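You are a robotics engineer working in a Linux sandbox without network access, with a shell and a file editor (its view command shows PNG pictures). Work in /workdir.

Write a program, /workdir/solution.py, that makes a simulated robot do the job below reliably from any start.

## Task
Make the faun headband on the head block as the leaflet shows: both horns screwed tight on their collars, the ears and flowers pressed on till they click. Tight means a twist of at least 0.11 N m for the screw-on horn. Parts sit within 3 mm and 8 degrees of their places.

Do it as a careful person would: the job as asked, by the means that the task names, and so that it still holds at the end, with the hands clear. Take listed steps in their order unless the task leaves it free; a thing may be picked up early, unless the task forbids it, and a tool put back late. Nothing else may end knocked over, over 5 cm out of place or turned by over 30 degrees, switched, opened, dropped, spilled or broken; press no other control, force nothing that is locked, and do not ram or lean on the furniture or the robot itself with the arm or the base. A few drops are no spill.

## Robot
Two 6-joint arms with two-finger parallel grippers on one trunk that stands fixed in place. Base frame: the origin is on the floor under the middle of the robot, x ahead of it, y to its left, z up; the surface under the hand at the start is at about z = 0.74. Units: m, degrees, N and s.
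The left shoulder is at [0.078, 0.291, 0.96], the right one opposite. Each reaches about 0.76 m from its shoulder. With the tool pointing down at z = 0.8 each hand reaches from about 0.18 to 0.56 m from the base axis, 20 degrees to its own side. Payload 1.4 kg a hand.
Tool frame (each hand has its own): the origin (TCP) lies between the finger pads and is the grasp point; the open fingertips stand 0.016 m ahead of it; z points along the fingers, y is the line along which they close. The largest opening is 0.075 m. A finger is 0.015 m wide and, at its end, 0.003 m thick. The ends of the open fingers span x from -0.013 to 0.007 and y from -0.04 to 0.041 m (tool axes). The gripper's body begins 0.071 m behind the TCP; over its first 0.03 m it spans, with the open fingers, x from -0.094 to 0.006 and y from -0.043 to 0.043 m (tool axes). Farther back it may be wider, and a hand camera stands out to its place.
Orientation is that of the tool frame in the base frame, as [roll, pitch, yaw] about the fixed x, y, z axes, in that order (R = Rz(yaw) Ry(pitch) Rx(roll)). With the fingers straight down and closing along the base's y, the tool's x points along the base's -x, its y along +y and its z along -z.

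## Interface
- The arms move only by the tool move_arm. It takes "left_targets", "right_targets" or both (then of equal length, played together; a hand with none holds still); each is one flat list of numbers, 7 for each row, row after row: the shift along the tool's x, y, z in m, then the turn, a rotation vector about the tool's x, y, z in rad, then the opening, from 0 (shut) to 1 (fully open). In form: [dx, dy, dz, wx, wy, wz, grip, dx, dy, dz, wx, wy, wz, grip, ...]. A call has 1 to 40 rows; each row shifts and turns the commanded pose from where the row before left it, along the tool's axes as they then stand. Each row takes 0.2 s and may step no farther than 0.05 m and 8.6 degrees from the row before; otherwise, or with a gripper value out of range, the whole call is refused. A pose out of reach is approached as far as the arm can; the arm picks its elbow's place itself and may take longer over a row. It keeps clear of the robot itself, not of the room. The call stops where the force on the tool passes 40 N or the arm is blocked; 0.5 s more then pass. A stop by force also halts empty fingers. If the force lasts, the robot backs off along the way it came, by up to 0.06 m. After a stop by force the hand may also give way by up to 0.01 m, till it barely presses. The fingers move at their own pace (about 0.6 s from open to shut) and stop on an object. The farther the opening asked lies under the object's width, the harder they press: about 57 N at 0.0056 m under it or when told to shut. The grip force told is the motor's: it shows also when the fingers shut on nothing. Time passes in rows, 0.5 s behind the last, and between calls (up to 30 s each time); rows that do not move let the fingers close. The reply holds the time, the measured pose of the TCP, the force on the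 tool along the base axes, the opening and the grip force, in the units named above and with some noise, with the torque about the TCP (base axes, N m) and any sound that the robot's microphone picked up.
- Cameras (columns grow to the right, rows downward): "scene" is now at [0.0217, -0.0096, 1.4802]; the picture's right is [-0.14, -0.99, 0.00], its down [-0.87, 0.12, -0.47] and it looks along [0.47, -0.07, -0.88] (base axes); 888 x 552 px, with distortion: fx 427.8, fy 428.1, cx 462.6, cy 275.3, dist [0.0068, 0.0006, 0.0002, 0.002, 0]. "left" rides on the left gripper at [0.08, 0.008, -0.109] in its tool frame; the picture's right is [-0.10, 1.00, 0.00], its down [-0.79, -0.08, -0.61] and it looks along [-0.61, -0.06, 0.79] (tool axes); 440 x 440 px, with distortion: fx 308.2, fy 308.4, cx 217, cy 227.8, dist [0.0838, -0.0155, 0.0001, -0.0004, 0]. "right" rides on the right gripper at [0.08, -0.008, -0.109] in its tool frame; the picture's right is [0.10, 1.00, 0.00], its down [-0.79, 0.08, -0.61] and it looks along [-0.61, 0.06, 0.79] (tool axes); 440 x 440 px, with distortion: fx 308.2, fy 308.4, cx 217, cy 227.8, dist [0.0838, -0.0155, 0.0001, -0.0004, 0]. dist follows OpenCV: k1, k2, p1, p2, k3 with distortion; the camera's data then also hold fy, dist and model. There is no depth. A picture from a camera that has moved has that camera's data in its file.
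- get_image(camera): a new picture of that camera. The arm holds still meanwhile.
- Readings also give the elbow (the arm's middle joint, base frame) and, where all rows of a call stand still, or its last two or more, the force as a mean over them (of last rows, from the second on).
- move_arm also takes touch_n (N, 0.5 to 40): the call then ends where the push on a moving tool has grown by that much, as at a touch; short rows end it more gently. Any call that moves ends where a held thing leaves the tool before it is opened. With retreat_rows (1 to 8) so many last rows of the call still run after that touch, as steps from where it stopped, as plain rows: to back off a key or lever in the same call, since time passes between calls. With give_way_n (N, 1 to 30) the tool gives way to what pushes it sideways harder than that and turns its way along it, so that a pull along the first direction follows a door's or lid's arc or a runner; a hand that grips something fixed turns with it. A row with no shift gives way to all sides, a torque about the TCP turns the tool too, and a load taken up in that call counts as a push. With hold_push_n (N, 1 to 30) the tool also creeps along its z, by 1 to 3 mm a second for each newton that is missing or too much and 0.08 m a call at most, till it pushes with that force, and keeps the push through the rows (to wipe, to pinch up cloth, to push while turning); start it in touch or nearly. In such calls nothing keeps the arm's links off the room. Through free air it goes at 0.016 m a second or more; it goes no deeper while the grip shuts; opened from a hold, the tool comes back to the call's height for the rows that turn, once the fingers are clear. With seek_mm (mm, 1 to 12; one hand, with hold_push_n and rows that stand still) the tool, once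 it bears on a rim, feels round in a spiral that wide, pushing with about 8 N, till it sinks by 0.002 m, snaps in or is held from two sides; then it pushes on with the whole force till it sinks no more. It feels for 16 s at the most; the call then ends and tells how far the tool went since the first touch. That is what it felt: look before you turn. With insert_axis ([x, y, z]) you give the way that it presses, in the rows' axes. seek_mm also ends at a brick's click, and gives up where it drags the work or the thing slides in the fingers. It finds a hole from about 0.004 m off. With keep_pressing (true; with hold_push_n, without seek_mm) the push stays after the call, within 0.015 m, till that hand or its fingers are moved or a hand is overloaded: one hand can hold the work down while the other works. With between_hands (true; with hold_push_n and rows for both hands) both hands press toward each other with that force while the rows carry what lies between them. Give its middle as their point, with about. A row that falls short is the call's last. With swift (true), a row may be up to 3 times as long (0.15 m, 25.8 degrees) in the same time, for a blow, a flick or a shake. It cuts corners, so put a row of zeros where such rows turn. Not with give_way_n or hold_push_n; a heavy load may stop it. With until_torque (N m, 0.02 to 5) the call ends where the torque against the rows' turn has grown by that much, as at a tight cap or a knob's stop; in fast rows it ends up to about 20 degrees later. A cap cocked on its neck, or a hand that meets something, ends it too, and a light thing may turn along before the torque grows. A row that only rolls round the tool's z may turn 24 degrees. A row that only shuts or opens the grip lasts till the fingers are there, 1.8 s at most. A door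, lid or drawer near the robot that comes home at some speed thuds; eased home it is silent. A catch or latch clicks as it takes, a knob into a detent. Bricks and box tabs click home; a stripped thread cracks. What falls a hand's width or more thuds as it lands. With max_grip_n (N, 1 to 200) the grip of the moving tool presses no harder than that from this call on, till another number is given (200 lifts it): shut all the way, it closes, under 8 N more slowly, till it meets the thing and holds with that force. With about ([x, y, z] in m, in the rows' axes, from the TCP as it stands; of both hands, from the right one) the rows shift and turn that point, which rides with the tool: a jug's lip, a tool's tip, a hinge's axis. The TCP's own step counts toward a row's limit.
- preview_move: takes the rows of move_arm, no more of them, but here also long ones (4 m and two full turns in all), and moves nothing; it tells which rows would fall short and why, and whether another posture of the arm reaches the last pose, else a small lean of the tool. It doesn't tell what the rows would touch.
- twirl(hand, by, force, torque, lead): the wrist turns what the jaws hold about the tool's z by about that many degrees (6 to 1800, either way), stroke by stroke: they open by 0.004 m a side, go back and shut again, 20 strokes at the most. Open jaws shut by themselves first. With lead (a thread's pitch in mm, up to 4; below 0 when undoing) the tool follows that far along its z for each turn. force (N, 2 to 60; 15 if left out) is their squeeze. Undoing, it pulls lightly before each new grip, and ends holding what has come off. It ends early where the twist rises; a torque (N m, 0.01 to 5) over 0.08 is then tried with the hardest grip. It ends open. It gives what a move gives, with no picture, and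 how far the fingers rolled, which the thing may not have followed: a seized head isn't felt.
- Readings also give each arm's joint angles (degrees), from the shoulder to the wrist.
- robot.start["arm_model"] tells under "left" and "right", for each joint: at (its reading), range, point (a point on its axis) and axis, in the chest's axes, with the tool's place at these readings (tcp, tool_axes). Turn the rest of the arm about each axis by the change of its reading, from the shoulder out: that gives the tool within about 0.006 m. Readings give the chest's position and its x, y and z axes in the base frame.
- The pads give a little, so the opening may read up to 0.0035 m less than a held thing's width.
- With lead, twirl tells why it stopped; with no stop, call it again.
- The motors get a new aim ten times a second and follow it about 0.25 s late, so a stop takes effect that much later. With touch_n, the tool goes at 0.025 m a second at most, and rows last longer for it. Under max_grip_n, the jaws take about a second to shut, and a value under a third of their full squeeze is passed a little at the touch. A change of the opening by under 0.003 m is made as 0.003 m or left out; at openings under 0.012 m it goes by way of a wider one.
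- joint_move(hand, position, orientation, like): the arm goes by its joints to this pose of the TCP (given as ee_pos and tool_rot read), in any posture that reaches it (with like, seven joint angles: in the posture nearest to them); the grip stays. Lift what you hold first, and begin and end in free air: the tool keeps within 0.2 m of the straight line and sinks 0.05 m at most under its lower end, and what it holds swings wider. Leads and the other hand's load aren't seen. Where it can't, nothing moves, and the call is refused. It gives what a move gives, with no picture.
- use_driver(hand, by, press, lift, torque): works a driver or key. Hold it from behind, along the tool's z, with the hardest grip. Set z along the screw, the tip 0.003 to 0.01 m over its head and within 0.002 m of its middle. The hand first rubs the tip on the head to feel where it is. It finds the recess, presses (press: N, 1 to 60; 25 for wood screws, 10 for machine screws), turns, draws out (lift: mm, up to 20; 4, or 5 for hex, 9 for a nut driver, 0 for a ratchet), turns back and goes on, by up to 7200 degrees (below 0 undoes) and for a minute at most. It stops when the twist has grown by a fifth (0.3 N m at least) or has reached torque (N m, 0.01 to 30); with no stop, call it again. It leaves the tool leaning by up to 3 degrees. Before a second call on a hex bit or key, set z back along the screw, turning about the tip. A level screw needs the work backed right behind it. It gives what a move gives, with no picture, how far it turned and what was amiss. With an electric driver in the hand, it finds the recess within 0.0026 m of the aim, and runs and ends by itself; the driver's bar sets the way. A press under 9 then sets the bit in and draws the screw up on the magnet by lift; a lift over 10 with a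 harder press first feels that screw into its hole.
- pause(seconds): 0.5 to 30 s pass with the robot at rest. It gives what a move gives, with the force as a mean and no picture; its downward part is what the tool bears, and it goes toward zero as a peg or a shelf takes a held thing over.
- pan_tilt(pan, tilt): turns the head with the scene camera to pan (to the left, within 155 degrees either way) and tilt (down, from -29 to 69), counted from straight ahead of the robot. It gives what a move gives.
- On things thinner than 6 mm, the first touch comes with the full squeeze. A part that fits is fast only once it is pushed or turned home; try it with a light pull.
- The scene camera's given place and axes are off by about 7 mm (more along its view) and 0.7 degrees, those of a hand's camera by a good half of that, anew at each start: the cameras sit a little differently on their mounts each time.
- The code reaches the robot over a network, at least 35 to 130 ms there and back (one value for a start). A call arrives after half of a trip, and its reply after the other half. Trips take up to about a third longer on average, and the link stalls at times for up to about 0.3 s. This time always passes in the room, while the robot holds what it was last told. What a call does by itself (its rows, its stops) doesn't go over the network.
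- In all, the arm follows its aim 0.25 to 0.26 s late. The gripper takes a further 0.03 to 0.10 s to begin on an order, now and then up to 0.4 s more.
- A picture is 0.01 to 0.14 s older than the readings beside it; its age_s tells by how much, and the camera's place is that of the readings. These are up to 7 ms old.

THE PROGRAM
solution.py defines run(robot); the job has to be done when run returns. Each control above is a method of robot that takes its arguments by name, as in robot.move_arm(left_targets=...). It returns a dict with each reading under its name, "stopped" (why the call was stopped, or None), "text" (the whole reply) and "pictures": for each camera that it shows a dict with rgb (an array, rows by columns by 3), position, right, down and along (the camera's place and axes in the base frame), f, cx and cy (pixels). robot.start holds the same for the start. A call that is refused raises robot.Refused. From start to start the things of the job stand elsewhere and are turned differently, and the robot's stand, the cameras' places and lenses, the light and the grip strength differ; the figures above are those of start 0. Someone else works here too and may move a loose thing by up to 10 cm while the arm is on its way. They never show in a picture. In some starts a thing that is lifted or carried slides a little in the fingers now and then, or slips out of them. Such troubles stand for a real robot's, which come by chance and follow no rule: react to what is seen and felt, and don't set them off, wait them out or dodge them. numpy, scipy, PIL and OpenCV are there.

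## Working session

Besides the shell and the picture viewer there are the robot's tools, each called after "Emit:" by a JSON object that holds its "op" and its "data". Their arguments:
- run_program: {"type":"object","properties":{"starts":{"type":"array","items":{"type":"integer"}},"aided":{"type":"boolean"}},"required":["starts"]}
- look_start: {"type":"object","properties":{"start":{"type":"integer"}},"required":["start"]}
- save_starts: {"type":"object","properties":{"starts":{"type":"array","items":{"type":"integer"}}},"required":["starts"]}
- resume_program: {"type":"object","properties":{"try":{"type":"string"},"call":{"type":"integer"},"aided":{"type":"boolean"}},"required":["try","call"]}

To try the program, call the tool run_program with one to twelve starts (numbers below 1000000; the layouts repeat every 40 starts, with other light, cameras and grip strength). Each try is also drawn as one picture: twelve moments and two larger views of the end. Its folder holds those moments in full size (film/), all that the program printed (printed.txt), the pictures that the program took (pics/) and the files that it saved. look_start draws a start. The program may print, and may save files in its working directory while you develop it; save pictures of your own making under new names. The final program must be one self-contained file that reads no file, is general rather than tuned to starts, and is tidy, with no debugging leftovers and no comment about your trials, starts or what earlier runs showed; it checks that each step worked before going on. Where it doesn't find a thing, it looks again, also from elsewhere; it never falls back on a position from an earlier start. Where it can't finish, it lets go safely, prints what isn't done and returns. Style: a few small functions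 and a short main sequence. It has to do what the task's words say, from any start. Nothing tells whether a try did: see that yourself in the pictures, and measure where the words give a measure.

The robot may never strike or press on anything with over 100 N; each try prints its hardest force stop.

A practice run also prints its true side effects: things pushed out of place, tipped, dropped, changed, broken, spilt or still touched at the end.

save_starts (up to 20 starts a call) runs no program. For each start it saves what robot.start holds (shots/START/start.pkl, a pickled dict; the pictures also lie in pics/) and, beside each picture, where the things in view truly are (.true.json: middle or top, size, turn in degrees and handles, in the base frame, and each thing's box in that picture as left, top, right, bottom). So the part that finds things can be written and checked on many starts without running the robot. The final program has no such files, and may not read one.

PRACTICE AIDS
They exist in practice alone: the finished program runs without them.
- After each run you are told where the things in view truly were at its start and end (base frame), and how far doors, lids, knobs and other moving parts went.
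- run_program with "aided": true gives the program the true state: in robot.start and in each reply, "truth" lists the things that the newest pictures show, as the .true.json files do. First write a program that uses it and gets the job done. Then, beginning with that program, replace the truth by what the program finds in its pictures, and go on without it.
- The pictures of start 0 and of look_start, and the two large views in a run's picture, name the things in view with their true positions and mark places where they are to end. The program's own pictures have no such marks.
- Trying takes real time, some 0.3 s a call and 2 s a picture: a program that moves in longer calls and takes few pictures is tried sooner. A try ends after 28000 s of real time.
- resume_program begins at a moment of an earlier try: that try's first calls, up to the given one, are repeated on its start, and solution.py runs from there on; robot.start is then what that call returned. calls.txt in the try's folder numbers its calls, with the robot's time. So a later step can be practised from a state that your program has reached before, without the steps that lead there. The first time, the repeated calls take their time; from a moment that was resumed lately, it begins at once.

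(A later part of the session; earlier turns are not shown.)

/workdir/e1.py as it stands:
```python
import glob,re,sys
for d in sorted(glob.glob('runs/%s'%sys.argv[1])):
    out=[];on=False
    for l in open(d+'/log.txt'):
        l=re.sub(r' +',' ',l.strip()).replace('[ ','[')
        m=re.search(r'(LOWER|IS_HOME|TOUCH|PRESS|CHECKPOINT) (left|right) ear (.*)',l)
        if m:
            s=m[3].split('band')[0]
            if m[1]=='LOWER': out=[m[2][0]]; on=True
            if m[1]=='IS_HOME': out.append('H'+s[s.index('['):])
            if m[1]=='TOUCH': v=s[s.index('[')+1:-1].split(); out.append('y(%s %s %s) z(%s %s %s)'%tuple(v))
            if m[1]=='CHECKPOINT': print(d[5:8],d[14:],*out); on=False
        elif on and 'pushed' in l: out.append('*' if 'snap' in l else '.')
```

Emit:
{"op": "run_program", "data": {"starts": [5,7,11,14,15,16,17,19,20,21,22,23], "aided": true}}

```text
start 5: the program ran to its end; ended at 3817 s after 1822 calls; force stops 0; side effects: none; picture: runs/026_start5/film.png
truly, at the start (base frame, m): vine headband middle [0.414, 0.408, 0.811], turned -16.0 degrees; moss collar middle [0.214, 0.002, 0.754], turned 158.0 degrees; moss collar middle [0.454, 0.061, 0.754], turned 116.0 degrees; screw-on horn middle [0.301, 0.288, 0.761], turned -26.0 degrees; left faun ear middle [0.207, 0.295, 0.753], turned 113.0 degrees; screw-on horn middle [0.365, -0.251, 0.761], turned -1.0 degrees; right faun ear middle [0.427, -0.034, 0.754], turned -45.0 degrees; red rose middle [0.201, -0.317, 0.752], turned -89.0 degrees; white daisy middle [0.346, 0.509, 0.761], turned -88.0 degrees; white daisy middle [0.409, -0.185, 0.761], turned -174.0 degrees; pink rose middle [0.182, 0.459, 0.752], turned -144.0 degrees; pink rose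 middle [0.279, 0.009, 0.761], turned 60.0 degrees; yellow sunflower middle [0.199, 0.568, 0.752], turned 78.0 degrees; dial thermometer middle [0.438, -0.405, 0.801], turned -90.0 degrees; filling funnel middle [0.438, -0.5, 0.808], turned -90.0 degrees; cup rack middle [0.55, -0.47, 0.783], turned -90.0 degrees
truly, at the end (base frame, m): vine headband middle [0.311, 0.124, 0.855], turned -90.0 degrees; moss collar middle [0.33, 0.083, 0.907], turned -72.0 degrees; moss collar middle [0.331, 0.165, 0.907], turned 125.0 degrees; screw-on horn middle [0.336, 0.165, 0.949], turned -90.0 degrees; left faun ear middle [0.332, 0.239, 0.88], turned -92.0 degrees; screw-on horn middle [0.336, 0.083, 0.949], turned -89.0 degrees; right faun ear middle [0.334, 0.01, 0.88], turned -82.0 degrees; red rose middle [0.283, 0.124, 0.913], turned -90.0 degrees; white daisy middle [0.287, 0.158, 0.907], turned -165.0 degrees; white daisy middle [0.286, 0.09, 0.907], turned -120.0 degrees; pink rose middle [0.296, 0.19, 0.89], turned -26.0 degrees; pink rose middle [0.295, 0.058, 0.89], turned 69.0 degrees; yellow sunflower middle [0.33, 0.124, 0.919], turned -46.0 degrees; filling funnel middle [0.438, -0.5, 0.808], turned -90.0 degrees; dial thermometer middle [0.438, -0.405, 0.801], turned -90.0 degrees; brown pellet cup middle [0.435, -0.62, 0.779], turned -90.0 degrees
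left ear: the fingers missed it
left ear: it does not click
left ear: it does not click
The faun headband is made.

start 7: the program ran to its end; ended at 2829 s after 1141 calls; force stops 0; side effects: none; picture: runs/026_start7/film.png
truly, at the start (base frame, m): vine headband middle [0.435, 0.368, 0.815], turned -146.0 degrees; moss collar middle [0.607, -0.181, 0.754], turned 61.0 degrees; moss collar middle [0.33, -0.094, 0.75], turned 2.0 degrees; screw-on horn middle [0.505, -0.043, 0.761], turned 101.0 degrees; left faun ear middle [0.329, 0.236, 0.75], turned 81.0 degrees; screw-on horn middle [0.507, -0.192, 0.761], turned -168.0 degrees; right faun ear middle [0.384, -0.175, 0.754], turned -177.0 degrees; red rose middle [0.465, -0.242, 0.761], turned 6.0 degrees; white daisy middle [0.353, 0.512, 0.761], turned -168.0 degrees; white daisy middle [0.348, -0.024, 0.761], turned 144.0 degrees; pink rose middle [0.606, 0.255, 0.761], turned -21.0 degrees; pink rose middle [0.45, -0.03, 0.761], turned -96.0 degrees; yellow sunflower middle [0.527, 0.506, 0.761], turned 124.0 degrees; filling funnel middle [0.588, -0.5, 0.808], turned -90.0 degrees; head block middle [0.48, 0.125, 0.824], turned -90.0 degrees; cup rack middle [0.7, -0.47, 0.783], turned -90.0 degrees
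truly, at the end (base frame, m): vine headband middle [0.461, 0.124, 0.855], turned -90.0 degrees; moss collar middle [0.481, 0.084, 0.907], turned 132.0 degrees; moss collar middle [0.481, 0.166, 0.907], turned 106.0 degrees; screw-on horn middle [0.486, 0.165, 0.949], turned -91.0 degrees; left faun ear middle [0.481, 0.239, 0.88], turned -90.0 degrees; screw-on horn middle [0.486, 0.083, 0.949], turned -89.0 degrees; right faun ear middle [0.483, 0.01, 0.88], turned -86.0 degrees; red rose middle [0.434, 0.125, 0.913], turned 21.0 degrees; white daisy middle [0.437, 0.159, 0.907], turned -137.0 degrees; white daisy middle [0.437, 0.091, 0.907], turned -158.0 degrees; pink rose middle [0.446, 0.19, 0.89], turned -53.0 degrees; pink rose middle [0.445, 0.058, 0.89], turned -32.0 degrees; yellow sunflower middle [0.481, 0.124, 0.919], turned 66.0 degrees; filling funnel middle [0.588, -0.5, 0.808], turned -90.0 degrees
left horn: the right arm was stopped in row 6 (right hand): the held thing left the tool; the commanded pose is now the measured one
left ear: the right arm was stopped in row 7 (right hand): the held thing left the tool; the commanded pose is now the measured one
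left daisy: it is not where it was
left daisy: it is not where it was
The faun headband is made.

start 11: the program ran to its end; ended at 3731 s after 1602 calls; force stops 0; side effects: none; picture: runs/026_start11/film.png
truly, at the start (base frame, m): vine headband middle [0.348, 0.359, 0.811], turned -168.0 degrees; moss collar middle [0.37, 0.1, 0.754], turned -105.0 degrees; moss collar middle [0.298, -0.163, 0.754], turned 70.0 degrees; screw-on horn middle [0.555, -0.137, 0.761], turned 48.0 degrees; left faun ear middle [0.552, 0.185, 0.754], turned -81.0 degrees; screw-on horn middle [0.271, -0.321, 0.755], turned -146.0 degrees; right faun ear middle [0.516, -0.323, 0.754], turned 38.0 degrees; red rose middle [0.3, 0.0, 0.761], turned 127.0 degrees; white daisy middle [0.301, 0.069, 0.761], turned -138.0 degrees; white daisy middle [0.456, -0.414, 0.761], turned -43.0 degrees; pink rose middle [0.55, 0.064, 0.761], turned -37.0 degrees; pink rose middle [0.428, -0.36, 0.761], turned 121.0 degrees; yellow sunflower middle [0.467, 0.272, 0.761], turned 50.0 degrees; head block middle [0.43, -0.025, 0.824], turned -90.0 degrees; headband board middle [0.43, -0.025, 0.754], turned -90.0 degrees
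truly, at the end (base frame, m): vine headband middle [0.426, -0.045, 0.855], turned -73.0 degrees; moss collar middle [0.433, -0.001, 0.907], turned 87.0 degrees; moss collar middle [0.456, -0.079, 0.907], turned 163.0 degrees; screw-on horn middle [0.438, 0.001, 0.949], turned -74.0 degrees; left faun ear middle [0.413, 0.071, 0.88], turned -76.0 degrees; screw-on horn middle [0.462, -0.077, 0.949], turned -73.0 degrees; right faun ear middle [0.48, -0.149, 0.88], turned -70.0 degrees; red rose middle [0.4, -0.053, 0.913], turned 174.0 degrees; white daisy middle [0.393, -0.02, 0.907], turned -108.0 degrees; white daisy middle [0.413, -0.085, 0.907], turned 125.0 degrees; pink rose middle [0.393, 0.014, 0.89], turned -20.0 degrees; pink rose middle [0.431, -0.113, 0.89], turned -103.0 degrees; yellow sunflower middle [0.445, -0.039, 0.919], turned 18.0 degrees; dial thermometer middle [0.538, -0.555, 0.801], turned -90.0 degrees; filling funnel middle [0.538, -0.65, 0.808], turned -90.0 degrees
left daisy: it is not where it was
right daisy: it does not go onto its pin
right daisy: the fingers missed it
sunflower: it does not go onto its pin
The faun headband is made.

start 14: the program ran to its end; ended at 3115 s after 1292 calls; force stops 0; side effects: none; picture: runs/026_start14/film.png
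truly, at the start (base frame, m): vine headband middle [0.437, 0.221, 0.815], turned -176.0 degrees; moss collar middle [0.353, -0.308, 0.754], turned 131.0 degrees; moss collar middle [0.241, -0.245, 0.752], turned -93.0 degrees; screw-on horn middle [0.426, -0.251, 0.761], turned 164.0 degrees; left faun ear middle [0.271, 0.418, 0.75], turned 8.0 degrees; screw-on horn middle [0.357, -0.42, 0.761], turned 77.0 degrees; right faun ear middle [0.508, -0.346, 0.753], turned 15.0 degrees; red rose middle [0.432, -0.402, 0.761], turned -118.0 degrees; white daisy middle [0.252, 0.27, 0.761], turned -178.0 degrees; white daisy middle [0.285, -0.42, 0.761], turned 41.0 degrees; pink rose middle [0.232, 0.175, 0.751], turned 152.0 degrees; pink rose middle [0.338, -0.145, 0.761], turned 112.0 degrees; yellow sunflower middle [0.417, 0.113, 0.761], turned -54.0 degrees; head block middle [0.38, -0.025, 0.824], turned -90.0 degrees; headband board middle [0.38, -0.025, 0.754], turned -90.0 degrees; dial thermometer middle [0.488, -0.555, 0.801], turned -90.0 degrees
truly, at the end (base frame, m): vine headband middle [0.361, -0.025, 0.855], turned -91.0 degrees; moss collar middle [0.379, -0.066, 0.907], turned 123.0 degrees; moss collar middle [0.38, 0.016, 0.907], turned 39.0 degrees; screw-on horn middle [0.386, 0.016, 0.949], turned -91.0 degrees; left faun ear middle [0.384, 0.09, 0.88], turned -93.0 degrees; screw-on horn middle [0.385, -0.066, 0.949], turned -90.0 degrees; right faun ear middle [0.38, -0.14, 0.88], turned -88.0 degrees; red rose middle [0.334, -0.024, 0.913], turned -90.0 degrees; white daisy middle [0.337, 0.01, 0.907], turned 165.0 degrees; white daisy middle [0.336, -0.058, 0.907], turned 140.0 degrees; pink rose middle [0.347, 0.042, 0.89], turned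 -118.0 degrees; pink rose middle [0.344, -0.09, 0.89], turned 119.0 degrees; yellow sunflower middle [0.381, -0.025, 0.919], turned 72.0 degrees; dial thermometer middle [0.488, -0.555, 0.801], turned -90.0 degrees; filling funnel middle [0.488, -0.65, 0.808], turned -90.0 degrees
The faun headband is made.

start 15: the program ran to its end; ended at 3908 s after 1365 calls; force stops 0; side effects: none; picture: runs/026_start15/film.png
truly, at the start (base frame, m): vine headband middle [0.461, 0.263, 0.815], turned 110.0 degrees; moss collar middle [0.257, -0.045, 0.754], turned 80.0 degrees; moss collar middle [0.367, -0.322, 0.754], turned 81.0 degrees; screw-on horn middle [0.497, -0.206, 0.761], turned -56.0 degrees; left faun ear middle [0.288, 0.163, 0.754], turned -8.0 degrees; screw-on horn middle [0.351, -0.558, 0.752], turned 52.0 degrees; right faun ear middle [0.409, -0.428, 0.754], turned 122.0 degrees; red rose middle [0.237, -0.1, 0.752], turned -135.0 degrees; white daisy middle [0.358, 0.296, 0.761], turned -105.0 degrees; white daisy middle [0.26, -0.168, 0.761], turned 86.0 degrees; pink rose middle [0.361, 0.143, 0.761], turned -13.0 degrees; pink rose middle [0.226, -0.395, 0.753], turned 92.0 degrees; yellow sunflower middle [0.229, 0.042, 0.754], turned -77.0 degrees; head block middle [0.38, -0.075, 0.824], turned -90.0 degrees; headband board middle [0.38, -0.075, 0.754], turned -90.0 degrees; headband leaflet middle [0.656, -0.12, 0.873], turned -90.0 degrees
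truly, at the end (base frame, m): vine headband middle [0.361, -0.075, 0.855], turned -90.0 degrees; moss collar middle [0.381, -0.035, 0.907], turned -83.0 degrees; moss collar middle [0.381, -0.116, 0.907], turned 34.0 degrees; screw-on horn middle [0.386, -0.035, 0.949], turned -90.0 degrees; left faun ear middle [0.38, 0.039, 0.88], turned -89.0 degrees; screw-on horn middle [0.385, -0.117, 0.949], turned -91.0 degrees; right faun ear middle [0.381, -0.19, 0.88], turned -88.0 degrees; red rose middle [0.333, -0.075, 0.913], turned -164.0 degrees; white daisy middle [0.337, -0.041, 0.907], turned -31.0 degrees; white daisy middle [0.336, -0.109, 0.907], turned 123.0 degrees; pink rose middle [0.346, -0.009, 0.89], turned -111.0 degrees; pink rose middle [0.322, -0.24, 0.76], turned 13.0 degrees; yellow sunflower middle [0.38, -0.076, 0.919], turned -66.0 degrees; dial thermometer middle [0.488, -0.605, 0.801], turned -90.0 degrees; filling funnel middle [0.488, -0.7, 0.808], turned -90.0 degrees
right pink rose: no grasp takes it to its seat
right pink rose: no grasp takes it to its seat
right pink rose: no grasp takes it to its seat
right pink rose: the fingers missed it
right pink rose: no grasp takes it to its seat
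right pink rose: the left arm cannot reach that far
right pink rose: no grasp takes it to its seat
right pink rose: the fingers missed it
right pink rose: the fingers missed it
right pink rose: no grasp takes it to its seat
right pink rose: no grasp takes it to its seat
right pink rose: no grasp takes it to its seat
FAILED Trouble('the right pink rose could not be fitted')
sunflower: no grasp takes it to its seat
red rose: it is not where it was
red rose: it is not where it was
The faun headband is made.

start 16: the program ran to its end; ended at 3517 s after 1472 calls; force stops 0; side effects: none; picture: runs/026_start16/film.png
truly, at the start (base frame, m): vine headband middle [0.451, 0.463, 0.811], turned -92.0 degrees; moss collar middle [0.452, 0.236, 0.754], turned -123.0 degrees; moss collar middle [0.285, -0.22, 0.751], turned 173.0 degrees; screw-on horn middle [0.572, -0.185, 0.758], turned -100.0 degrees; left faun ear middle [0.344, 0.504, 0.751], turned -130.0 degrees; screw-on horn middle [0.333, -0.151, 0.761], turned -173.0 degrees; right faun ear middle [0.323, -0.358, 0.748], turned 25.0 degrees; red rose middle [0.405, -0.326, 0.761], turned 125.0 degrees; white daisy middle [0.616, 0.231, 0.752], turned -34.0 degrees; white daisy middle [0.382, -0.253, 0.761], turned 60.0 degrees; pink rose middle [0.529, 0.344, 0.761], turned 92.0 degrees; pink rose middle [0.353, -0.09, 0.761], turned -59.0 degrees; yellow sunflower middle [0.541, 0.273, 0.761], turned 17.0 degrees; dial thermometer middle [0.538, -0.455, 0.801], turned -90.0 degrees; filling funnel middle [0.538, -0.55, 0.808], turned -90.0 degrees; brown pellet cup middle [0.535, -0.67, 0.779], turned -90.0 degrees
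truly, at the end (base frame, m): vine headband middle [0.412, 0.076, 0.855], turned -91.0 degrees; moss collar middle [0.431, 0.116, 0.907], turned -139.0 degrees; moss collar middle [0.43, 0.035, 0.907], turned -111.0 degrees; screw-on horn middle [0.436, 0.034, 0.949], turned -91.0 degrees; left faun ear middle [0.436, 0.19, 0.88], turned -97.0 degrees; screw-on horn middle [0.437, 0.116, 0.949], turned -92.0 degrees; right faun ear middle [0.43, -0.039, 0.88], turned -90.0 degrees; red rose middle [0.384, 0.076, 0.913], turned -103.0 degrees; white daisy middle [0.387, 0.042, 0.907], turned 105.0 degrees; white daisy middle [0.388, 0.11, 0.907], turned -131.0 degrees; pink rose middle [0.397, 0.142, 0.89], turned 48.0 degrees; pink rose middle [0.395, 0.01, 0.89], turned -74.0 degrees; yellow sunflower middle [0.431, 0.076, 0.919], turned 17.0 degrees; dial thermometer middle [0.538, -0.455, 0.801], turned -90.0 degrees; filling funnel middle [0.538, -0.55, 0.808], turned -90.0 degrees; brown pellet cup middle [0.535, -0.67, 0.779], turned -90.0 degrees
left horn: the right arm was stopped in row 9 (right hand): the held thing left the tool; the commanded pose is now the measured one
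left ear: it does not click
left daisy: it does not click
left daisy: it does not click
left daisy: it does not click
left daisy: it does not click
The faun headband is made.

start 17: the program ran to its end; ended at 3047 s after 1294 calls; force stops 0; side effects: none; picture: runs/026_start17/film.png
truly, at the start (base frame, m): vine headband middle [0.503, 0.376, 0.815], turned 93.0 degrees; moss collar middle [0.351, -0.108, 0.754], turned 85.0 degrees; moss collar middle [0.382, -0.177, 0.754], turned 135.0 degrees; screw-on horn middle [0.484, -0.081, 0.761], turned -4.0 degrees; left faun ear middle [0.384, 0.496, 0.752], turned -120.0 degrees; screw-on horn middle [0.409, -0.27, 0.761], turned 17.0 degrees; right faun ear middle [0.449, -0.189, 0.754], turned -43.0 degrees; red rose middle [0.495, -0.024, 0.761], turned -6.0 degrees; white daisy middle [0.261, 0.354, 0.761], turned -70.0 degrees; white daisy middle [0.527, -0.185, 0.752], turned 100.0 degrees; pink rose middle [0.356, 0.344, 0.761], turned 13.0 degrees; pink rose middle [0.23, -0.102, 0.751], turned -28.0 degrees; yellow sunflower middle [0.258, 0.045, 0.761], turned 100.0 degrees; head block middle [0.38, 0.075, 0.824], turned -90.0 degrees; dial thermometer middle [0.488, -0.455, 0.801], turned -90.0 degrees; headband board middle [0.38, 0.075, 0.754], turned -90.0 degrees
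truly, at the end (base frame, m): vine headband middle [0.363, 0.079, 0.855], turned -96.0 degrees; moss collar middle [0.386, 0.117, 0.907], turned 82.0 degrees; moss collar middle [0.378, 0.036, 0.907], turned -136.0 degrees; screw-on horn middle [0.392, 0.117, 0.949], turned -97.0 degrees; left faun ear middle [0.396, 0.19, 0.88], turned -99.0 degrees; screw-on horn middle [0.383, 0.035, 0.949], turned -94.0 degrees; right faun ear middle [0.371, -0.037, 0.88], turned -95.0 degrees; red rose middle [0.335, 0.082, 0.913], turned -6.0 degrees; white daisy middle [0.342, 0.115, 0.907], turned 99.0 degrees; white daisy middle [0.335, 0.047, 0.907], turned 111.0 degrees; pink rose middle [0.354, 0.146, 0.89], turned -8.0 degrees; pink rose middle [0.34, 0.015, 0.89], turned -41.0 degrees; yellow sunflower middle [0.382, 0.077, 0.919], turned 0.0 degrees; dial thermometer middle [0.488, -0.455, 0.801], turned -90.0 degrees; filling funnel middle [0.488, -0.55, 0.808], turned -90.0 degrees; brown pellet cup middle [0.485, -0.67, 0.779], turned -90.0 degrees
left collar: it is not where it was
left ear: it does not click
left ear: it does not click
left ear: it does not click
left ear: the fingers missed it
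right pink rose: the fingers missed it
The faun headband is made.

start 19: the program ran to its end; ended at 2831 s after 1208 calls; force stops 0; side effects: none; picture: runs/026_start19/film.png
truly, at the start (base frame, m): vine headband middle [0.535, 0.28, 0.815], turned -90.0 degrees; moss collar middle [0.349, 0.038, 0.754], turned 70.0 degrees; moss collar middle [0.476, -0.277, 0.754], turned 39.0 degrees; screw-on horn middle [0.513, -0.1, 0.761], turned 78.0 degrees; screw-on horn middle [0.574, -0.301, 0.761], turned -168.0 degrees; right faun ear middle [0.436, -0.362, 0.754], turned 51.0 degrees; red rose middle [0.478, 0.136, 0.761], turned -177.0 degrees; white daisy middle [0.458, 0.282, 0.761], turned -19.0 degrees; white daisy middle [0.409, 0.18, 0.761], turned 71.0 degrees; pink rose middle [0.351, 0.463, 0.752], turned 48.0 degrees; pink rose middle [0.355, -0.037, 0.761], turned -98.0 degrees; yellow sunflower middle [0.56, 0.149, 0.761], turned 101.0 degrees; head block middle [0.48, 0.025, 0.824], turned -90.0 degrees; headband board middle [0.48, 0.025, 0.754], turned -90.0 degrees
truly, at the end (base frame, m): vine headband middle [0.461, 0.025, 0.855], turned -90.0 degrees; moss collar middle [0.482, 0.066, 0.907], turned 128.0 degrees; moss collar middle [0.481, -0.016, 0.907], turned 136.0 degrees; screw-on horn middle [0.486, 0.066, 0.949], turned -90.0 degrees; left faun ear middle [0.48, 0.139, 0.88], turned -88.0 degrees; screw-on horn middle [0.486, -0.016, 0.949], turned -91.0 degrees; right faun ear middle [0.482, -0.09, 0.88], turned -88.0 degrees; red rose middle [0.434, 0.025, 0.913], turned -174.0 degrees; white daisy middle [0.437, 0.059, 0.907], turned -70.0 degrees; white daisy middle [0.437, -0.009, 0.907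], turned -1.0 degrees; pink rose middle [0.446, 0.091, 0.89], turned 3.0 degrees; pink rose middle [0.446, -0.041, 0.89], turned -132.0 degrees; yellow sunflower middle [0.481, 0.025, 0.919], turned 173.0 degrees; dial thermometer middle [0.588, -0.505, 0.801], turned -90.0 degrees; filling funnel middle [0.588, -0.6, 0.808], turned -90.0 degrees
red rose: it is not where it was
red rose: it is not where it was
The faun headband is made.

start 20: the program ran to its end; ended at 3784 s after 1554 calls; force stops 0; side effects: fb flower2 on the floor; picture: runs/026_start20/film.png
truly, at the start (base frame, m): vine headband middle [0.583, 0.292, 0.815], turned 101.0 degrees; moss collar middle [0.604, -0.009, 0.754], turned -40.0 degrees; moss collar middle [0.331, -0.129, 0.75], turned -22.0 degrees; screw-on horn middle [0.455, -0.371, 0.752], turned -113.0 degrees; left faun ear middle [0.492, 0.349, 0.754], turned -46.0 degrees; screw-on horn middle [0.604, -0.131, 0.761], turned -42.0 degrees; right faun ear middle [0.382, -0.331, 0.754], turned -167.0 degrees; white daisy middle [0.423, 0.354, 0.761], turned -63.0 degrees; pink rose middle [0.426, 0.249, 0.761], turned 171.0 degrees; pink rose middle [0.337, 0.103, 0.752], turned 162.0 degrees; yellow sunflower middle [0.383, 0.517, 0.752], turned -19.0 degrees; head block middle [0.48, 0.075, 0.824], turned -90.0 degrees; headband board middle [0.48, 0.075, 0.754], turned -90.0 degrees
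truly, at the end (base frame, m): vine headband middle [0.461, 0.075, 0.855], turned -90.0 degrees; moss collar middle [0.481, 0.116, 0.907], turned 40.0 degrees; moss collar middle [0.481, 0.035, 0.907], turned 32.0 degrees; screw-on horn middle [0.486, 0.034, 0.949], turned -92.0 degrees; left faun ear middle [0.481, 0.192, 0.879], turned -90.0 degrees; screw-on horn middle [0.486, 0.116, 0.949], turned -95.0 degrees; right faun ear middle [0.481, -0.039, 0.88], turned -90.0 degrees; red rose middle [0.434, 0.075, 0.913], turned 125.0 degrees; white daisy middle [0.437, 0.109, 0.907], turned 5.0 degrees; pink rose middle [0.446, 0.141, 0.89], turned 166.0 degrees; pink rose middle [0.446, 0.009, 0.89], turned 132.0 degrees; yellow sunflower middle [0.481, 0.075, 0.919], turned -105.0 degrees; dial thermometer middle [0.588, -0.455, 0.801], turned -90.0 degrees; filling funnel middle [0.588, -0.55, 0.808], turned -90.0 degrees
left ear: it is not where it was
left ear: it is not where it was
left ear: the right arm finds no clear way
left ear: the right arm finds no clear way
left ear: the right arm finds no clear way
left ear: the right arm finds no clear way
left ear: the right arm finds no clear way
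left ear: the right arm finds no clear way
left ear: the right arm finds no clear way
left ear: the right arm finds no clear way
left ear: the right arm finds no clear way
left ear: the right arm finds no clear way
FAILED Trouble('the left ear could not be fitted')
right daisy: it does not go onto its pin
right daisy: it is not where it was
right daisy: it is nowhere to be seen
right daisy: it is nowhere to be seen
right daisy: it is nowhere to be seen
right daisy: it is not where it was
right daisy: it is not where it was
right daisy: it is not where it was
right daisy: it is nowhere to be seen
right daisy: it is nowhere to be seen
right daisy: it is nowhere to be seen
right daisy: it is nowhere to be seen
FAILED Trouble('the right daisy could not be fitted')
The faun headband is made.

start 21: the program ran to its end; ended at 2646 s after 1114 calls; force stops 0; side effects: none; picture: runs/026_start21/film.png
truly, at the start (base frame, m): vine headband middle [0.541, 0.221, 0.815], turned -103.0 degrees; moss collar middle [0.341, 0.054, 0.752], turned -88.0 degrees; moss collar middle [0.342, -0.23, 0.753], turned 121.0 degrees; screw-on horn middle [0.493, -0.377, 0.761], turned -180.0 degrees; left faun ear middle [0.449, 0.468, 0.745], turned -6.0 degrees; screw-on horn middle [0.46, -0.269, 0.761], turned -71.0 degrees; right faun ear middle [0.502, -0.318, 0.754], turned -174.0 degrees; red rose middle [0.42, 0.153, 0.761], turned -163.0 degrees; white daisy middle [0.488, 0.396, 0.761], turned -133.0 degrees; white daisy middle [0.363, 0.172, 0.761], turned 27.0 degrees; pink rose middle [0.458, 0.233, 0.761], turned 106.0 degrees; pink rose middle [0.368, -0.329, 0.761], turned -167.0 degrees; yellow sunflower middle [0.627, -0.017, 0.752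], turned -97.0 degrees; head block middle [0.48, 0.025, 0.824], turned -90.0 degrees; headband board middle [0.48, 0.025, 0.754], turned -90.0 degrees
truly, at the end (base frame, m): vine headband middle [0.461, 0.025, 0.855], turned -91.0 degrees; moss collar middle [0.481, 0.065, 0.907], turned 30.0 degrees; moss collar middle [0.48, -0.015, 0.907], turned 54.0 degrees; screw-on horn middle [0.485, -0.016, 0.949], turned -89.0 degrees; left faun ear middle [0.483, 0.14, 0.88], turned -92.0 degrees; screw-on horn middle [0.486, 0.066, 0.949], turned -93.0 degrees; right faun ear middle [0.481, -0.089, 0.88], turned -87.0 degrees; red rose middle [0.433, 0.026, 0.913], turned -163.0 degrees; white daisy middle [0.437, 0.06, 0.907], turned -104.0 degrees; white daisy middle [0.436, -0.008, 0.907], turned -46.0 degrees; pink rose middle [0.446, 0.092, 0.89], turned 107.0 degrees; pink rose middle [0.445, -0.04, 0.89], turned -46.0 degrees; yellow sunflower middle [0.48, 0.025, 0.919], turned -163.0 degrees; dial thermometer middle [0.588, -0.505, 0.801], turned -90.0 degrees; filling funnel middle [0.588, -0.6, 0.808], turned -90.0 degrees
right daisy: it is not where it was
The faun headband is made.

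start 22: the program ran to its end; ended at 3093 s after 1238 calls; force stops 0; side effects: none; picture: runs/026_start22/film.png
truly, at the start (base frame, m): vine headband middle [0.543, 0.293, 0.815], turned -34.0 degrees; moss collar middle [0.412, -0.186, 0.754], turned -92.0 degrees; moss collar middle [0.668, -0.073, 0.753], turned -166.0 degrees; screw-on horn middle [0.463, -0.469, 0.754], turned -147.0 degrees; left faun ear middle [0.416, 0.409, 0.751], turned -157.0 degrees; screw-on horn middle [0.634, -0.269, 0.761], turned 91.0 degrees; right faun ear middle [0.421, -0.455, 0.751], turned 122.0 degrees; red rose middle [0.403, -0.055, 0.761], turned 163.0 degrees; white daisy middle [0.384, 0.1, 0.752], turned -59.0 degrees; white daisy middle [0.489, -0.342, 0.761], turned -179.0 degrees; pink rose middle [0.407, 0.308, 0.761], turned -64.0 degrees; pink rose middle [0.632, -0.151, 0.761], turned 146.0 degrees; yellow sunflower middle [0.642, 0.066, 0.761], turned -101.0 degrees; head block middle [0.53, -0.025, 0.824], turned -90.0 degrees; headband board middle [0.53, -0.025, 0.754], turned -90.0 degrees
truly, at the end (base frame, m): vine headband middle [0.511, -0.025, 0.855], turned -90.0 degrees; moss collar middle [0.53, -0.067, 0.907], turned -58.0 degrees; moss collar middle [0.53, 0.015, 0.907], turned 8.0 degrees; screw-on horn middle [0.536, -0.066, 0.949], turned -91.0 degrees; left faun ear middle [0.532, 0.089, 0.88], turned -91.0 degrees; screw-on horn middle [0.536, 0.016, 0.949], turned -91.0 degrees; right faun ear middle [0.531, -0.14, 0.88], turned -90.0 degrees; red rose middle [0.484, -0.025, 0.913], turned 97.0 degrees; white daisy middle [0.487, 0.009, 0.907], turned 6.0 degrees; white daisy middle [0.487, -0.059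, 0.907], turned -136.0 degrees; pink rose middle [0.496, 0.041, 0.89], turned 176.0 degrees; pink rose middle [0.496, -0.091, 0.89], turned 163.0 degrees; yellow sunflower middle [0.531, -0.025, 0.919], turned -47.0 degrees
left collar: the fingers missed it
left collar: no hand reaches it
left collar: no hand reaches it
left collar: no hand reaches it
left collar: no hand reaches it
left daisy: it does not click
The faun headband is made.

start 23: the program ran to its end; ended at 3489 s after 1392 calls; force stops 0; side effects: none; picture: runs/026_start23/film.png
truly, at the start (base frame, m): vine headband middle [0.483, 0.431, 0.811], turned -164.0 degrees; moss collar middle [0.272, -0.045, 0.754], turned -2.0 degrees; moss collar middle [0.247, -0.19, 0.754], turned -117.0 degrees; screw-on horn middle [0.334, -0.157, 0.761], turned 84.0 degrees; left faun ear middle [0.358, 0.25, 0.754], turned -60.0 degrees; screw-on horn middle [0.21, 0.021, 0.752], turned -177.0 degrees; right faun ear middle [0.304, -0.337, 0.754], turned -127.0 degrees; red rose middle [0.419, -0.3, 0.761], turned 68.0 degrees; white daisy middle [0.359, 0.318, 0.761], turned -152.0 degrees; white daisy middle [0.494, 0.096, 0.761], turned -101.0 degrees; pink rose middle [0.532, 0.005, 0.753], turned -97.0 degrees; pink rose middle [0.545, -0.078, 0.753], turned -91.0 degrees; yellow sunflower middle [0.504, 0.327, 0.761], turned 43.0 degrees; dial thermometer middle [0.488, -0.455, 0.801], turned -90.0 degrees; head block middle [0.38, 0.075, 0.824], turned -90.0 degrees; filling funnel middle [0.488, -0.55, 0.808], turned -90.0 degrees
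truly, at the end (base frame, m): vine headband middle [0.361, 0.076, 0.855], turned -90.0 degrees; moss collar middle [0.381, 0.116, 0.907], turned -30.0 degrees; moss collar middle [0.381, 0.035, 0.907], turned -84.0 degrees; screw-on horn middle [0.386, 0.117, 0.949], turned -89.0 degrees; left faun ear middle [0.382, 0.19, 0.88], turned -90.0 degrees; screw-on horn middle [0.386, 0.034, 0.949], turned -94.0 degrees; right faun ear middle [0.38, -0.039, 0.88], turned -90.0 degrees; red rose middle [0.334, 0.076, 0.913], turned 86.0 degrees; white daisy middle [0.337, 0.11, 0.907], turned -86.0 degrees; white daisy middle [0.337, 0.042, 0.907], turned 36.0 degrees; pink rose middle [0.346, 0.142, 0.89], turned -168.0 degrees; pink rose middle [0.345, 0.01, 0.89], turned -42.0 degrees; yellow sunflower middle [0.381, 0.076, 0.919], turned -35.0 degrees; dial thermometer middle [0.488, -0.455, 0.801], turned -90.0 degrees; filling funnel middle [0.488, -0.55, 0.808], turned -90.0 degrees; brown pellet cup middle [0.485, -0.67, 0.779], turned -90.0 degrees
The faun headband is made.
```

```bash
cd /workdir; python e1.py '026*' | sed 's/y([^)]*) z([^)]*)/P/g' | cut -c1-260; for d in runs/026_start*; do grep -E "TWIST" $d/log.txt | awk -v s=${d#runs/026_start} '/False/{f++} /True/{sub(/^[^]]*\] TWIST/,""); print s, f+0, $0; f=0}' | tr -s ' ' | cut -c1-150; done
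```

```text
026 11 l H[-0.8 6.3 0.3 0. -0.2 2.6]  P . . . * H[1.4 2. -1.7 -0.9 0.2 1.2] 
026 11 r H[-0.6 0.7 1.7 0.3 -0. 1.6]  P . * H[-0.9 -0. 3. -0.6 0.2 0.9] 
026 14 l H[0. 5.7 0.8 -0.1 0. 2.5]  P . . . * H[2.9 1.4 -0.1 -0.8 0.2 0.5] 
026 14 r H[0.2 0.6 0.9 -0. -0.3 1.7]  P . * H[-1.3 1. 1.8 -0. 0.1 0.2] 
026 15 l H[-1. 4.5 0.3 -0.4 -0.1 2.2]  P . . . * H[0.4 0.8 2.1 -0.4 0.3 0.2] 
026 15 r H[0.3 0.5 1.1 0.1 -0.3 1.5]  P . * H[-0.4 0.6 1.4 -0.3 -0. 0.4] 
026 16 l H[-0.1 5.5 1.7 0.2 -0.6 2.2]  P . . . . . . H[0.2 5.2 1.7 0.2 -0.3 1.8]  P . . . . . * H[0.5 1.8 -4.2 -0.1 0.1 1.7] 
026 16 r H[0.8 0.6 1.4 -0.8 -0.5 0.2] 
026 17 l H[-0.2 4.8 1.3 -0.3 0. 2.4]  P . . . . . . H[-1. 5.1 1.2 0. -0.3 2. ]  P . . . . . . H[-2.5 5.9 0.5 0.5 -0.3 3.1]  P . . . . . . H[0.2 5.9 1.1 -0.5 -0.1 1.9]  P . * H[0.6 0.5 -2.4 -1. -0. 0.9] 
026 17 r H[0.2 0.7 -0. -0. -0.3 1.9]  P . * H[-0.8 0.6 0.2 -0.4 -0.2 0.9] 
026 19 l H[0.8 -2. -0.4 -0.1 0.3 1.9]  P . * H[-0.7 -1. 3. -0.2 0.1 0.4] 
026 19 r H[-1.4 0.4 1.1 0. -0.4 1.7]  P . * H[-0.5 0.3 1.8 -0.6 0.1 0.8] 
026 20 r H[0.3 -0. 2.3 -1.4 -0.3 1.9]  P . * H[-1.1 0.2 -0.5 -0.4 0.1 0.7] 
026 21 l H[0.8 5.1 2. -0.1 -0.6 1.7]  P . . . * H[0.9 1.5 -1. -0.6 0. 0.8] 
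026 21 r H[0.3 0.5 1.6 0. -0.3 1.5]  P . * H[-0.5 0.4 3.3 -0.6 0. 0.7] 
026 22 l H[0.4 5.8 0.8 0.1 -0.2 1.8]  P . . . * H[1. 2.2 -0.9 -0.6 0.3 0.7] 
026 22 r H[-2.3 -0. -0.3 0.2 -0.6 1.9]  P . * H[-0.3 0.4 -0.9 -0.8 -0.2 0.5] 
026 23 l H[0.9 5.6 1.1 -0.2 -0.6 2. ]  P . * H[1.3 3.2 0.3 -0.4 -0.5 0.8] 
026 23 r H[-1.1 0.6 0.2 -0.3 -1. 1.7]  P . * H[-0.6 0.4 -0.4 -0.4 -0.2 0.5] 
026 5 l H[1.1 2.2 0.2 -0.1 0.6 3.6]  P . . . . . . H[-1.1 3.6 1.8 0.1 0.2 2.3]  P . . . . . . H[0.6 6. 0.9 -0.5 0. 2.5]  P . * H[1.5 5.4 0. 0.4 1.1 2.8] 
026 5 r H[0.6 0.3 -1.2 -0.5 -0.6 1.4]  P . * H[-0.7 2. 5.4 -0.7 -0.1 1. ] 
026 7 l H[1.1 5.7 1.1 0.2 -0.2 2.4]  P . * H[0.8 2.4 -0.2 -0.4 -0.2 0.8] 
026 7 r H[-0.3 0.3 0.9 0.5 -0.1 1.5]  P . * H[-1.9 0.1 4.4 1.2 0.3 1.2] 
11 0 0.3 True [0.42, 0.6] [ 1.9 -0.4 0.2 -1.1 0.4 1. ] 31.2
11 0 0.3 True [0.47, 0.58] [ 1.7 -0.1 1. -0.3 1. 0.4] 29.8
14 2 0.3 True [0.25, 0.09, 0.22, 0.13, 0.06, 0.15, 0.04, 0.13, 0.32, 0.35] [ 8.6 -1.4 1.7 -1.4 1.6 3. ] 30.1
14 1 0.3 True [0.05, -0.03, 0.04, -0.01, 0.0, 0.15, 0.03, 0.02, 0.07, 0.26, 0.25, 0.26, 0.56] [11.1 -1.2 2. -1.3 4.2 1.9] 31.0
15 1 0.3 True [0.1, 0.85] [ 1.6 -0. -0. -0.8 0.4 0.1] 30.8
15 0 0.3 True [0.15, 1.01] [ 1.7 -0.4 0.2 -0.1 1.8 0.3] 30.4
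16 0 0.3 True [0.09, 0.8] [ 1.9 0.2 0.2 -0.3 -0.7 -0.1] 31.2
16 1 0.3 True [0.23, 0.16, 0.18, 0.34, 0.28] [ 3.9 -0.9 1.4 -1.4 4.9 1.6] 30.2
17 2 0.3 True [0.09, 0.1, 0.13, 0.13, 0.23, 0.16, 0.11, 0.15, 0.18, 0.54] [ 8.4 0.1 1.1 -0.6 3.7 0.6] 31.7
17 0 0.3 True [0.83] [ 0.7 -0.1 -0.2 0.2 1.3 -0.4] 31.7
19 0 0.3 True [0.2, 0.22, 0.13, 0.22, 0.18, 0.41, 0.5] [ 6.2 -0.6 1.1 0.2 1.4 1.2] 30.8
19 1 0.3 True [0.21, 0.33, 0.23, 0.25, 0.41] [ 4.6 -0.9 0.3 0.2 2.1 1.7] 31.5
20 1 0.3 True [0.46, 0.38] [ 1.8 -0.3 0.5 -1.2 0.7 0.5] 30.4
20 0 0.3 True [0.2, 0.45] [ 1.6 -0.6 0.3 -0.7 3.1 0.8] 30.4
21 0 0.3 True [0.56, 0.67] [ 1.7 -0.3 -0.5 -0.7 2.1 -0.3] 29.6
21 1 0.3 True [0.42, 0.59] [ 1.7 -0. 0.5 -0.4 1.5 0.1] 31.0
22 0 0.3 True [0.32, 0.4] [ 1.6 -0.6 -0.2 -0.3 1.4 0.8] 31.2
22 0 0.3 True [0.42, 0.4] [ 1.9 -0.5 1. -0.4 0.8 0.3] 31.2
23 1 0.3 True [0.04, 0.08, 0.12, 0.23, 0.12, 0.09, 0.5, 0.15] [ 7.4 -0.4 1.7 -0.1 3. 0.5] 31.0
23 1 0.3 True [0.1, 0.56] [ 1.5 0.2 0.3 -0.2 -0.2 0.1] 31.2
5 2 0.3 True [0.13, -0.06, 0.13, 0.11, 0.06, 0.1, 0.07, 0.01, 0.11, 0.54] [ 9.2 -1.2 0.9 -1.7 2.5 1.2] 31.2
5 1 0.3 True [0.11, 0.09, 0.17, 0.13, 0.1, 0.09, 0.09, 0.08, 0.04, 0.2, 0.45] [10.2 -0.7 1.4 -0.8 4.9 1.5] 30.9
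7 2 0.3 True [0.35, 0.49] [ 1.9 0.1 0.4 -0. -0.3 0.1] 30.9
7 0 0.3 True [0.57, 0.84] [ 1.1 -0.6 0.2 -0.2 1.6 1.3] 30.3
```

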